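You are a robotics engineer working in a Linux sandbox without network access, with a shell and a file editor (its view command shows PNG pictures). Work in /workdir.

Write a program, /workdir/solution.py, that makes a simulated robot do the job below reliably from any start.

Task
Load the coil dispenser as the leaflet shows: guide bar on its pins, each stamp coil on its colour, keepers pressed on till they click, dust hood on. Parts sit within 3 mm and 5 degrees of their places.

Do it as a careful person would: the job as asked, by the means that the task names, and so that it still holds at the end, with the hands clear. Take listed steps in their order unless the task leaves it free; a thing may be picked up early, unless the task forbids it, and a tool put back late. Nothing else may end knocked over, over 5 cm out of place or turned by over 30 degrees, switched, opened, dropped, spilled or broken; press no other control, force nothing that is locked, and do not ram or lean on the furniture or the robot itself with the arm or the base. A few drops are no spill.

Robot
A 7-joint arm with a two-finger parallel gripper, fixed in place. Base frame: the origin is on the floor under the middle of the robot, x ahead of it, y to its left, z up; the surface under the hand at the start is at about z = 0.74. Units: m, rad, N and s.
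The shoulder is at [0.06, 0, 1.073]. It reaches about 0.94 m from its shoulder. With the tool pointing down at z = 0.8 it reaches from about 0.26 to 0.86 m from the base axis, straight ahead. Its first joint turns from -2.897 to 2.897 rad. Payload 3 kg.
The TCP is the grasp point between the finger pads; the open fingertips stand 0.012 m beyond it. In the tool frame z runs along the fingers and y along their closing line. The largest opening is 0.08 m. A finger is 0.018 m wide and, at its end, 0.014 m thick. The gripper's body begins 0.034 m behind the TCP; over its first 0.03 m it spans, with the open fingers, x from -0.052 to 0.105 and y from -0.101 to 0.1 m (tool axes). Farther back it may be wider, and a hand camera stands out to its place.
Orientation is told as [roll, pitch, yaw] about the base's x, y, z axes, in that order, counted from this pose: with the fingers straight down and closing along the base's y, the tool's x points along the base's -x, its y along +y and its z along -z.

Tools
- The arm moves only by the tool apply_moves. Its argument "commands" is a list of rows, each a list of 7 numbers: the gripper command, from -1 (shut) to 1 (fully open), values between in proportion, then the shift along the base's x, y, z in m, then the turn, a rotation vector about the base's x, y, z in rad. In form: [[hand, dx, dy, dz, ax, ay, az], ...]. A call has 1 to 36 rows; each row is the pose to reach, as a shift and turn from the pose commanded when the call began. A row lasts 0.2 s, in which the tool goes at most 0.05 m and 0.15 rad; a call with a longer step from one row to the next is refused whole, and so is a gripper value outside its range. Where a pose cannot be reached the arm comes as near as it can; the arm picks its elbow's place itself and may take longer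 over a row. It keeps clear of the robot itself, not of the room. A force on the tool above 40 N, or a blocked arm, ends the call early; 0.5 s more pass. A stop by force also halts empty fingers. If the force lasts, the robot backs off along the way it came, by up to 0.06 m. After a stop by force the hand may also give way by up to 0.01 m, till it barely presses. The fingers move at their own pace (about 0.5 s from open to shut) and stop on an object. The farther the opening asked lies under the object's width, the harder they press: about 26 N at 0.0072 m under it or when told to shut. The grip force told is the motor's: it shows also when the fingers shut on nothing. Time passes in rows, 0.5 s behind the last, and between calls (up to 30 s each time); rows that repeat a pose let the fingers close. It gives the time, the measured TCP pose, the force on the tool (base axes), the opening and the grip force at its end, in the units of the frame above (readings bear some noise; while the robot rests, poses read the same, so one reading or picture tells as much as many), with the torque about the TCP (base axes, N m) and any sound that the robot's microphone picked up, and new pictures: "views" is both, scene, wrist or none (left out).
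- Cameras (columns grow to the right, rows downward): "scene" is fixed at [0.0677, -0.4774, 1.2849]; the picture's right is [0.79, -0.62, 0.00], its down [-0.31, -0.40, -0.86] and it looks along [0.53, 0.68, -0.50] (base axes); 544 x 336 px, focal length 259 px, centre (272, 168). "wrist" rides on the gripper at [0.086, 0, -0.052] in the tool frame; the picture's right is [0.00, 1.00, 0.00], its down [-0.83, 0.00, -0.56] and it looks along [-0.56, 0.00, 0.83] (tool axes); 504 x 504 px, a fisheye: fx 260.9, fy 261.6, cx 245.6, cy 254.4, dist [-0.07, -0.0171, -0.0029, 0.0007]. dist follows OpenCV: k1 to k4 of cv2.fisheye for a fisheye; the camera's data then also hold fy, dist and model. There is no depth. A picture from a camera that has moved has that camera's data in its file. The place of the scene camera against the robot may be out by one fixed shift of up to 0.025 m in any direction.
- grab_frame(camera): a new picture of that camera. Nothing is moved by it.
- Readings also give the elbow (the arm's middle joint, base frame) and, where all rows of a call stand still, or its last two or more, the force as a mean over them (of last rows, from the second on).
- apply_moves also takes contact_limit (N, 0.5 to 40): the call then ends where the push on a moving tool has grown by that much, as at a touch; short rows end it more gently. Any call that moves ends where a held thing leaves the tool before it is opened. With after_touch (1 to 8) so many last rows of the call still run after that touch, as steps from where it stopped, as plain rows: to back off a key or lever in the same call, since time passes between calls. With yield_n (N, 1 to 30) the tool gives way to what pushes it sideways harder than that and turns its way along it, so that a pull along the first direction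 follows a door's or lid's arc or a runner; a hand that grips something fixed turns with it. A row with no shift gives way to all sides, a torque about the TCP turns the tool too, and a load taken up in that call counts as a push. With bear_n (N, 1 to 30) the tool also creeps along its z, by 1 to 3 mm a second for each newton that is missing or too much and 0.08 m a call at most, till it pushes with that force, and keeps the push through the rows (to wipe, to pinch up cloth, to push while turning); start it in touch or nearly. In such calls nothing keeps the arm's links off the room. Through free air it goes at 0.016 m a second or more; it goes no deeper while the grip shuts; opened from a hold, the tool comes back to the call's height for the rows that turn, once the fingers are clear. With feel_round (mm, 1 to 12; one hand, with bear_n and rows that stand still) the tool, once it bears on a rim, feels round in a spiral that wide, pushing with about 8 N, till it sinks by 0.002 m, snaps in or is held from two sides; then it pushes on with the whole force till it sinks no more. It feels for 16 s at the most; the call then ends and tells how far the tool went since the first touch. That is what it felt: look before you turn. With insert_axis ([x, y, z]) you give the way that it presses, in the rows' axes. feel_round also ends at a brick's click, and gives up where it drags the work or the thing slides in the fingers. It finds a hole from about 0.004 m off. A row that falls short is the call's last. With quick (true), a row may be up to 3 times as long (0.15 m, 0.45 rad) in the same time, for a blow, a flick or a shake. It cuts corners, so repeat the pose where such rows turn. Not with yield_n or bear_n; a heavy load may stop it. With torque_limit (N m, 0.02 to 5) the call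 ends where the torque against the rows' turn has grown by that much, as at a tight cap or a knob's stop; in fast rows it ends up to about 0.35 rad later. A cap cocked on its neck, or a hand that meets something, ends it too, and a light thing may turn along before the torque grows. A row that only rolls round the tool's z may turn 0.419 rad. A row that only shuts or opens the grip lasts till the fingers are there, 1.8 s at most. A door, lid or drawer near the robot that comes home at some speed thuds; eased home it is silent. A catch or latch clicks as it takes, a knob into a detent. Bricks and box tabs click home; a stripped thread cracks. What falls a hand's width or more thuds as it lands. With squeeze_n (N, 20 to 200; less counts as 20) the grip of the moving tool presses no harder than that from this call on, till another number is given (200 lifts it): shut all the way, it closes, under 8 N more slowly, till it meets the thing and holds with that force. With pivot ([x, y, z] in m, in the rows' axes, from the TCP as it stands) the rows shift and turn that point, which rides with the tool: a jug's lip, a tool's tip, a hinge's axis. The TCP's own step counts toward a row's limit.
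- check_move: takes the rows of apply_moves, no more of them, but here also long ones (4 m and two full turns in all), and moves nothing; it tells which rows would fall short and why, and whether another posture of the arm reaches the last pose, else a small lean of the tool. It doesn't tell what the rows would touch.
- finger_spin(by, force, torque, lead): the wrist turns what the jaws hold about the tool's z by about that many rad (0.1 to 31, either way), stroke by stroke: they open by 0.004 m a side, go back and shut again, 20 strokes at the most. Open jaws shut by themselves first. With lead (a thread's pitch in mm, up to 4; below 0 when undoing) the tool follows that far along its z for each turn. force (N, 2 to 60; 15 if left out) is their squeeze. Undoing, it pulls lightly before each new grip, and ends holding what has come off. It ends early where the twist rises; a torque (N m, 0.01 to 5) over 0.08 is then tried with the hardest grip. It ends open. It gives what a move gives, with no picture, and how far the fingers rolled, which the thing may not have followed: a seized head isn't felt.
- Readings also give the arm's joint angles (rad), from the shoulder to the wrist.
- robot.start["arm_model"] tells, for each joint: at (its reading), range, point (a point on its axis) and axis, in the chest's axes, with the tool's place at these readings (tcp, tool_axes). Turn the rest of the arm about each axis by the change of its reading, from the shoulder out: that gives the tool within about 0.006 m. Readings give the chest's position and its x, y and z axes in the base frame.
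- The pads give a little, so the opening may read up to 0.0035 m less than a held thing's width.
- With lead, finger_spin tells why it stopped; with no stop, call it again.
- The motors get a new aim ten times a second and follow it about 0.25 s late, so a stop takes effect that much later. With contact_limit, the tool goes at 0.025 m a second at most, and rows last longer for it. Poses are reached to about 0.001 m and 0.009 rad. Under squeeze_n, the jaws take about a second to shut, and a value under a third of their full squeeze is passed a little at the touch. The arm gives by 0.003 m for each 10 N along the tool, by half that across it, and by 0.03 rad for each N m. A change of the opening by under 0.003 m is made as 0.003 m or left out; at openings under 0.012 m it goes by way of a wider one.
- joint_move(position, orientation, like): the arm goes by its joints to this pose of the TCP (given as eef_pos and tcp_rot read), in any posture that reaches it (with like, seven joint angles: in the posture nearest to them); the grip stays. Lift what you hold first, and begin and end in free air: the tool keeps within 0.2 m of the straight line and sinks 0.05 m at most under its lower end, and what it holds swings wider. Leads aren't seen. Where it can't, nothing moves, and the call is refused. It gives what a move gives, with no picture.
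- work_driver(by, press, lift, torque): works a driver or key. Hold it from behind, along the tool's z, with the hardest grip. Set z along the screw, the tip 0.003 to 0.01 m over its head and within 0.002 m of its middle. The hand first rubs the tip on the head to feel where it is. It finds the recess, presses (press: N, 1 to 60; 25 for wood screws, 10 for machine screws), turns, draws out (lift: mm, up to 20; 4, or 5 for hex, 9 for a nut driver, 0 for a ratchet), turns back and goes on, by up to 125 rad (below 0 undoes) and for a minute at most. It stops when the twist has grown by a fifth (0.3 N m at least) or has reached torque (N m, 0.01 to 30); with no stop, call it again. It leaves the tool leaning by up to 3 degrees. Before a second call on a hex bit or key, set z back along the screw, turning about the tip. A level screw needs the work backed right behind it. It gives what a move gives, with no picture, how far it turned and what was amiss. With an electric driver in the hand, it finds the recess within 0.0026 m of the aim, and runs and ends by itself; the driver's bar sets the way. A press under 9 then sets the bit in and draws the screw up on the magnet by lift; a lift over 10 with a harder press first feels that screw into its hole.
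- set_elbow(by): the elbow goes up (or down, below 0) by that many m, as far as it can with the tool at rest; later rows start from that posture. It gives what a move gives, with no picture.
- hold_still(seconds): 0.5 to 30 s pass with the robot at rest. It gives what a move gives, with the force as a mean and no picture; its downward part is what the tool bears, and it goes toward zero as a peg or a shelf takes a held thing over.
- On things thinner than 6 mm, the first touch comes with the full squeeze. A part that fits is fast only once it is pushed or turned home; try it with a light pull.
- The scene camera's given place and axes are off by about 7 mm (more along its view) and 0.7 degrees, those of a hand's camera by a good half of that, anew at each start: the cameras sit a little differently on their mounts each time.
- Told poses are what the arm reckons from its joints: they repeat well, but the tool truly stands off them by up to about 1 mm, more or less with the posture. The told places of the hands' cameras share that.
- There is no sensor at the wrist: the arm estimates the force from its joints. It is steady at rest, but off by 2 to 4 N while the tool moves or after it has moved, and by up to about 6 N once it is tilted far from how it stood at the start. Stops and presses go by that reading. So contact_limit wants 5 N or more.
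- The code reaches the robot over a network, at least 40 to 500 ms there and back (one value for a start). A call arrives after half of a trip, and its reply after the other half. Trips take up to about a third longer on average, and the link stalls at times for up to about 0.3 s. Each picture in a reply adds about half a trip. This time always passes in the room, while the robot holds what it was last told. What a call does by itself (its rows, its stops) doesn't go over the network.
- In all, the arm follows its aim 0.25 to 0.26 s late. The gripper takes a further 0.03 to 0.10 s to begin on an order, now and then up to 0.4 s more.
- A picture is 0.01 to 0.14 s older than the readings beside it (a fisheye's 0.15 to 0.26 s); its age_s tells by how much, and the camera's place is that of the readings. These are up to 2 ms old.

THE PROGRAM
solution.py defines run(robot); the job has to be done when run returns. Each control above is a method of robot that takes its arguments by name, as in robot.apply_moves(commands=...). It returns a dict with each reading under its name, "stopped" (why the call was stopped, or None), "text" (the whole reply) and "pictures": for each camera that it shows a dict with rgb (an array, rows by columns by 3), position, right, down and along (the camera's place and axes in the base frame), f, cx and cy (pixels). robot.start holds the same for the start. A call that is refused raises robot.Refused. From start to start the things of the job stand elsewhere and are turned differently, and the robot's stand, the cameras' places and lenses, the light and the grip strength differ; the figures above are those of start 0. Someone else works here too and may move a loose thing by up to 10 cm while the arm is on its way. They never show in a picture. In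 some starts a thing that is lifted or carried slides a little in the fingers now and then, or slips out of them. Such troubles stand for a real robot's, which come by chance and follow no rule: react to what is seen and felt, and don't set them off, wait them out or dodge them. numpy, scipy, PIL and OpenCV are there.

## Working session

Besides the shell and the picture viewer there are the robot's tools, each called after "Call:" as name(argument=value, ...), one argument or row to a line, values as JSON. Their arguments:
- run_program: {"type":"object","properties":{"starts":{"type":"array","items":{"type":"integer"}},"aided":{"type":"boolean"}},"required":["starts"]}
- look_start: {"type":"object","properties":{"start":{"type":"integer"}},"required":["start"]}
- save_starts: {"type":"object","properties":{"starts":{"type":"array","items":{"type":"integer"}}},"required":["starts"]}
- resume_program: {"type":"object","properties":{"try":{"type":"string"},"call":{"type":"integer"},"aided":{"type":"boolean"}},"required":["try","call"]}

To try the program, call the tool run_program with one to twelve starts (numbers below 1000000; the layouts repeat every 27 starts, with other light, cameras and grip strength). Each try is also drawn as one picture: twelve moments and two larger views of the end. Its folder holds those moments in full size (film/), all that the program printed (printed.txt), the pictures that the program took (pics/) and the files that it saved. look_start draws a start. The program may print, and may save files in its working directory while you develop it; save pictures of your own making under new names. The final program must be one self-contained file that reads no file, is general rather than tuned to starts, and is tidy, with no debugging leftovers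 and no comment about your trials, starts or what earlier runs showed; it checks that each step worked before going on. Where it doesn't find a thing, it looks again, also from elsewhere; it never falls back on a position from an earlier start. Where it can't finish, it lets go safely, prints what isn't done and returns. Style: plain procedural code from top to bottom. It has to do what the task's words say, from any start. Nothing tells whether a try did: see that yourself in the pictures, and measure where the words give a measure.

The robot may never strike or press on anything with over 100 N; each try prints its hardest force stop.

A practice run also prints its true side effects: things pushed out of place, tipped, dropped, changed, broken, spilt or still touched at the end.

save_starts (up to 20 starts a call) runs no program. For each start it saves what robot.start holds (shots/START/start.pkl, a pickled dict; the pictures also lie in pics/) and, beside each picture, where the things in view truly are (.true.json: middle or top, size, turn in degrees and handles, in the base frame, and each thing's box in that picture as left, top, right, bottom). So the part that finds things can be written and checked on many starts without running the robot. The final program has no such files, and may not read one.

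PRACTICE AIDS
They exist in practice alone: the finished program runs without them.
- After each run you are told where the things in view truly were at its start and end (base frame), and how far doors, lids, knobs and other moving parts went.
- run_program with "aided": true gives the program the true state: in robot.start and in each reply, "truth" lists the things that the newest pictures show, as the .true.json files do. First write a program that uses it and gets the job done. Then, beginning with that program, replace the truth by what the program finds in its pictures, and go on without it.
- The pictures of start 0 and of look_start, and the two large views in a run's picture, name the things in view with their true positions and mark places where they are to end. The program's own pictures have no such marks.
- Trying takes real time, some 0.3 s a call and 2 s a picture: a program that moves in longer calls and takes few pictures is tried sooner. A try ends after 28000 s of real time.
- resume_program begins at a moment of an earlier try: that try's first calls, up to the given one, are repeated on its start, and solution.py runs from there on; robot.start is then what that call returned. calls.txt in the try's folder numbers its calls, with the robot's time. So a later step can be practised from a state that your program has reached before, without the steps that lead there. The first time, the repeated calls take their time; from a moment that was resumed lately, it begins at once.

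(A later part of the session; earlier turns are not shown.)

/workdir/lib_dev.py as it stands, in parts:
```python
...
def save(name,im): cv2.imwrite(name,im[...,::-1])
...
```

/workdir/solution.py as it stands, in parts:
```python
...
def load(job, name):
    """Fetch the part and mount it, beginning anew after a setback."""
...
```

```bash
cd /workdir && ls runs/034_start222 runs/034_start222/film && cat > /tmp/chk.py <<'E'
import numpy as np
D={
212:((.542,-.037,-7),(.538,-.06,.763,173),(.542,-.037,.786,173),[(.486,-.021),(.543,-.029),(.601,-.036)],[(.485,-.021),(.6,-.036),(.543,-.029)]),
213:((.559,-.091,-176),(.557,-.067,.763,5),(.56,-.091,.786,4),[(.617,-.095),(.56,-.098),(.503,-.104)],[(.502,-.103),(.56,-.099),(.618,-.094)]),
214:((.515,-.051,72),(.538,-.058,.763,-108),(.515,-.052,.786,72),[(.49,-.105),(.507,-.049),(.525,.006)],[(.507,-.049),(.489,-.104),(.525,.006)]),
215:((.359,-.381,60),(.38,-.393,.763,-120),(.359,-.382,.786,-120),[(.323,-.428),(.352,-.377),(.381,-.328)],[(.352,-.377),(.381,-.327),(.323,-.427)]),
216:((.581,-.037,-98),(.558,-.033,.763,-98),(.582,-.037,.786,82),[(.598,.02),(.59,-.038),(.581,-.095)],[(.598,.019),(.581,-.095),(.589,-.038)]),
217:((.464,.348,-133),(.447,.365,.763,-133),(.465,.348,.786,47),[(.509,.386),(.47,.342),(.431,.301)],[(.51,.385),(.47,.343),(.431,.3)]),
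218:((.558,.448,-44),(.542,.431,.763,-44),(.559,.448,.786,-44),[(.522,.495),(.564,.454),(.606,.415)],[(.564,.454),(.522,.494),(.606,.414)]),
219:((.69,-.058,-74),(.668,-.065,.763,105),(.691,-.059,.786,-74),[(.682,0),(.699,-.057),(.714,-.113)],[(.714,-.112),(.683,0),(.698,-.056)]),
220:((.501,.317,-167),(.496,.341,.763,13),(.502,.317,.786,13),[(.56,.322),(.504,.309),(.447,.296)],[(.503,.309),(.56,.322),(.447,.296)]),
221:((.587,-.003,34),(.601,-.024,.763,34),(.588,-.004,.786,34),[(.535,-.029),(.583,.003),(.631,.035)],[(.631,.036),(.583,.004),(.535,-.029)]),
222:((.635,.046,-101),(.611,.051,.763,-101),(.635,.046,.786,79),[(.654,.102),(.642,.045),(.632,-.012)],[(.653,.102),(.632,-.012),(.642,.045)]),
223:((.654,-.095,-94),(.63,-.094,.763,-94),(.654,-.096,.786,-94),[(.666,-.038),(.661,-.096),(.658,-.153)],[(.666,-.038),(.657,-.154),(.662,-.096)]),
}
for s,(b,bar,hood,coils,keep) in D.items():
    a=np.radians(b[2]);R=np.array([[np.cos(a),-np.sin(a)],[np.sin(a),np.cos(a)]])
    L=lambda p:(np.array(p[:2])-b[:2])@R*1000
    w=lambda t:(t-b[2]+90)%180-90
    sp=[np.array([x,8]) for x in(-58,0,58)]
    e=lambda v:round(float(np.linalg.norm(v)),1)
    ks=sorted((L(k) for k in keep),key=lambda v:v[0])
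    print(s,'bar',e(L(bar)-[0,-24]),w(bar[3]),'hood',e(L(hood)),w(hood[3]),'coils',[e(L(c)-p) for c,p in zip(coils,sp)],'keepers',[e(k-p) for k,p in zip(ks,sp)])
E
python /tmp/chk.py; for s in $(seq 212 223); do echo -n "$s: "; grep -c snap runs/034_start$s/calls.txt; done; head -5 runs/034_start222/calls.txt
```

```text
runs/034_start222:
calls.txt
film
film.png
pics
printed.txt
solution.py

runs/034_start222/film:
00_0s.png
01_16s.png
02_35s.png
03_81s.png
04_99s.png
05_119s.png
06_153s.png
07_181s.png
08_217s.png
09_255s.png
10_300s.png
11_343s.png
212 bar 1.4 0 hood 0.0 0 coils [1.2, 0.1, 0.5] keepers [1.1, 0.1, 0.6]
213 bar 0.3 1 hood 1.0 0 coils [0.4, 1.1, 1.6] keepers [1.1, 0.4, 0.3]
214 bar 0.5 0 hood 1.0 0 coils [1.4, 0.6, 0.7] keepers [0.6, 0.6, 0.7]
215 bar 0.2 0 hood 1.0 0 coils [0.8, 0.1, 1.2] keepers [0.2, 0.1, 0.2]
216 bar 1.0 0 hood 1.0 0 coils [1.2, 1.1, 0.6] keepers [1.1, 0.1, 0.6]
217 bar 0.8 0 hood 1.0 0 coils [1.1, 0.6, 1.1] keepers [0.6, 0.5, 0.7]
218 bar 0.7 0 hood 1.0 0 coils [1.0, 0.5, 1.7] keepers [0.2, 0.5, 0.9]
219 bar 1.1 -1 hood 1.4 0 coils [0.3, 1.8, 1.5] keepers [1.3, 0.4, 0.6]
220 bar 0.7 0 hood 1.0 0 coils [0.7, 1.2, 0.7] keepers [0.7, 0.3, 0.7]
221 bar 1.2 0 hood 1.4 0 coils [0.6, 0.8, 1.1] keepers [0.6, 0.6, 0.4]
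222 bar 0.6 0 hood 0.0 0 coils [0.6, 1.0, 0.5] keepers [1.1, 1.0, 0.5]
223 bar 0.7 0 hood 1.0 0 coils [0.3, 1.1, 0.4] keepers [0.3, 0.4, 1.1]
212: 0
213: 0
214: 0
215: 0
216: 0
217: 0
218: 0
219: 0
220: 0
221: 0
222: 0
223: 0
1 2.8 s apply_moves
2 4.0 s apply_moves
3 5.7 s apply_moves
4 6.6 s apply_moves
5 9.8 s apply_moves
```

View /workdir/runs/034_start222/film.png

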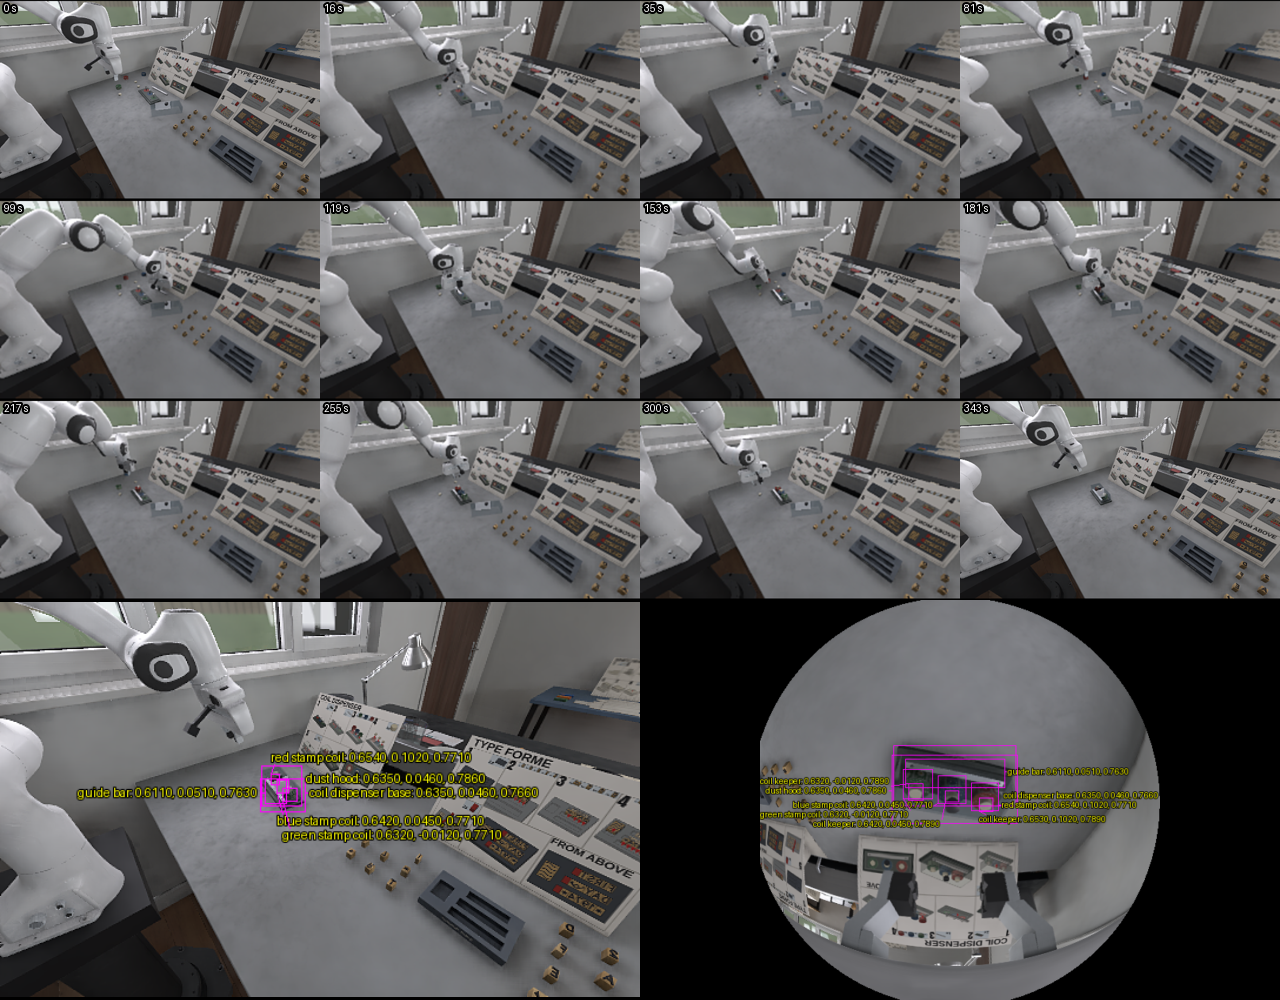

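```bash
cd /workdir && python - <<'E'
from PIL import Image
import glob
fs=sorted(glob.glob('runs/034_start222/film/*.png'))
ims=[Image.open(f).convert('RGB') for f in fs[1:7]]
print(ims[0].size)
w,h=ims[0].size
out=Image.new('RGB',(3*420,2*330))
for k,im in enumerate(ims):
    out.paste(im.crop((int(.33*w),int(.25*h),int(.62*w),int(.62*h))).resize((420,330),Image.LANCZOS),(420*(k%3),330*(k//3)))
out.save('v/b222.png')
E
ls runs/034_start222/pics | head -40; sed -n 25,60p runs/034_start222/calls.txt; cmp solution.py runs/034_start222/solution.py && echo same
```

```text
(640, 400)
000_scene.json
000_scene.png
000_wrist.json
000_wrist.png
005_wrist.json
005_wrist.png
007_wrist.json
007_wrist.png
010_wrist.json
010_wrist.png
013_wrist.json
013_wrist.png
015_wrist.json
015_wrist.png
018_wrist.json
018_wrist.png
020_wrist.json
020_wrist.png
023_wrist.json
023_wrist.png
025_wrist.json
025_wrist.png
028_wrist.json
028_wrist.png
031_wrist.json
031_wrist.png
033_wrist.json
033_wrist.png
036_wrist.json
036_wrist.png
042_wrist.json
042_wrist.png
052_wrist.json
052_wrist.png
059_wrist.json
059_wrist.png
062_wrist.json
062_wrist.png
068_wrist.json
068_wrist.png
25 43.3 s apply_moves
26 44.2 s apply_moves
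27 47.2 s apply_moves
28 48.1 s apply_moves
29 80.5 s apply_moves
30 82.3 s joint_move
31 85.8 s apply_moves
32 86.7 s apply_moves
33 93.4 s apply_moves
34 98.0 s apply_moves
35 98.9 s apply_moves
36 100.4 s apply_moves
37 102.1 s apply_moves
38 106.1 s apply_moves
39 107.0 s apply_moves
40 108.3 s apply_moves
41 112.5 s apply_moves
42 113.8 s apply_moves
43 115.1 s apply_moves
44 116.7 s apply_moves
45 117.7 s apply_moves
46 119.0 s apply_moves
47 119.9 s apply_moves
48 121.1 s apply_moves
49 124.5 s apply_moves
50 125.6 s apply_moves
51 126.9 s apply_moves
52 127.8 s apply_moves
53 131.8 s apply_moves
54 133.5 s joint_move
55 136.7 s apply_moves
56 137.6 s apply_moves
57 139.2 s apply_moves
58 143.4 s apply_moves
59 145.2 s apply_moves
60 146.5 s apply_moves
same
```

View /workdir/v/b222.png

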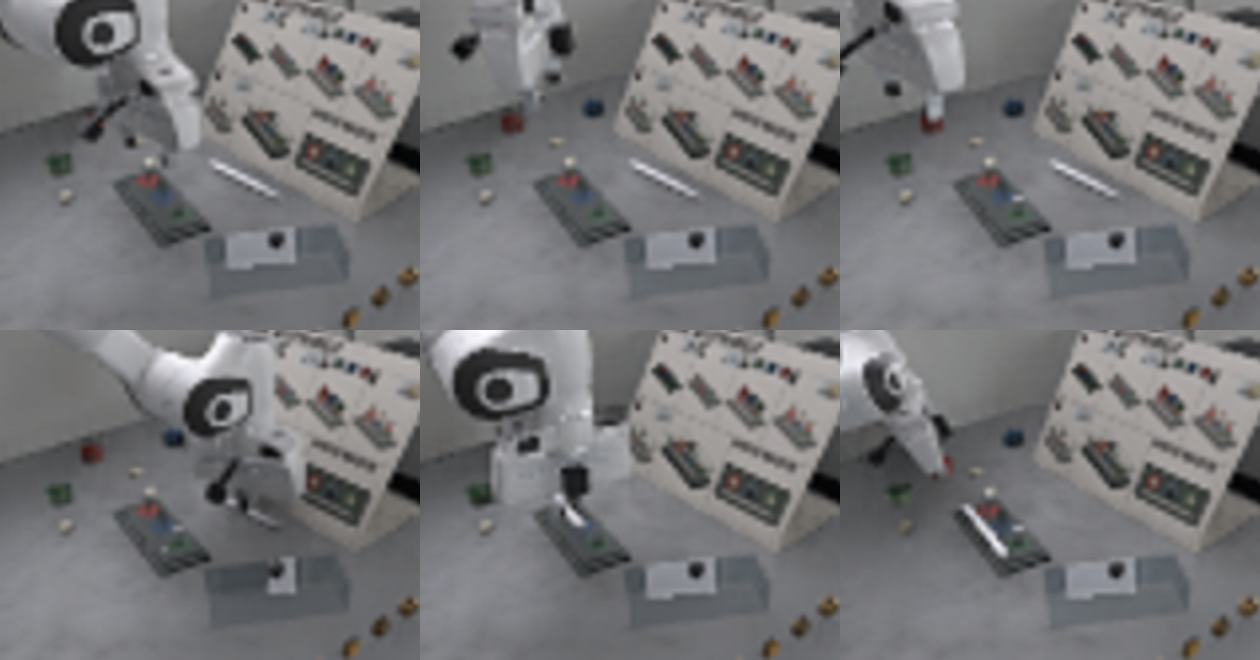

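```bash
cd /workdir && python - <<'E'
from PIL import Image
import glob, json
fs=sorted(glob.glob('runs/034_start222/film/*.png'))
ims=[Image.open(f).convert('RGB') for f in fs[0:2]]
w,h=ims[0].size
out=Image.new('RGB',(2*420,330))
for k,im in enumerate(ims):
    out.paste(im.crop((int(.33*w),int(.25*h),int(.62*w),int(.62*h))).resize((420,330),Image.LANCZOS),(420*k,0))
out.save('v/b222b.png')
for f in sorted(glob.glob('runs/034_start222/pics/0[01]*_wrist.json')):
    print(f[-14:], [round(v,3) for v in json.load(open(f))['position']])
E
sed -n 1,12p runs/034_start222/calls.txt; grep -nE "open\(|pickle|truth|start [0-9]|TODO|debug" solution.py; grep -n "print(" solution.py
```

```text
000_wrist.json [0.353, -0.019, 1.048]
005_wrist.json [0.522, 0.005, 0.951]
007_wrist.json [0.658, 0.09, 0.932]
010_wrist.json [0.607, 0.094, 0.903]
013_wrist.json [0.543, 0.044, 0.902]
015_wrist.json [0.614, -0.041, 0.902]
018_wrist.json [0.553, -0.044, 0.932]
1 2.8 s apply_moves
2 4.0 s apply_moves
3 5.7 s apply_moves
4 6.6 s apply_moves
5 9.8 s apply_moves
6 10.7 s apply_moves
7 12.1 s apply_moves
8 13.0 s apply_moves
9 16.2 s apply_moves
10 17.1 s apply_moves
11 20.1 s apply_moves
12 21.0 s apply_moves
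1509:            print(f'{name}: {setback}')
1527:            print(f'On withdrawing: {trouble}')
1543:        print(f'Stopped: {trouble}.')
1544:    print('Not mounted: ' + ', '.join(undone) if undone else 'The dispenser is loaded.')
```

View /workdir/v/b222b.png

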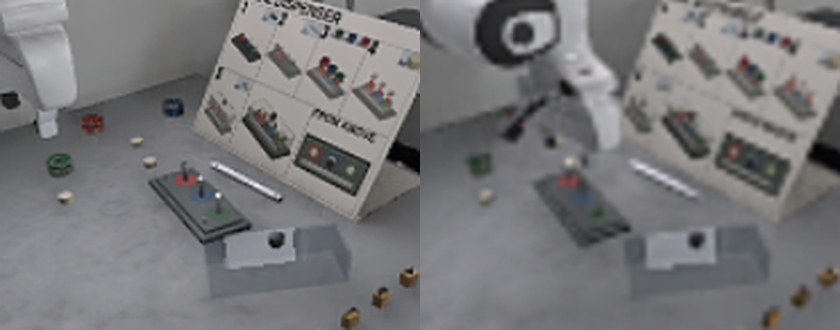

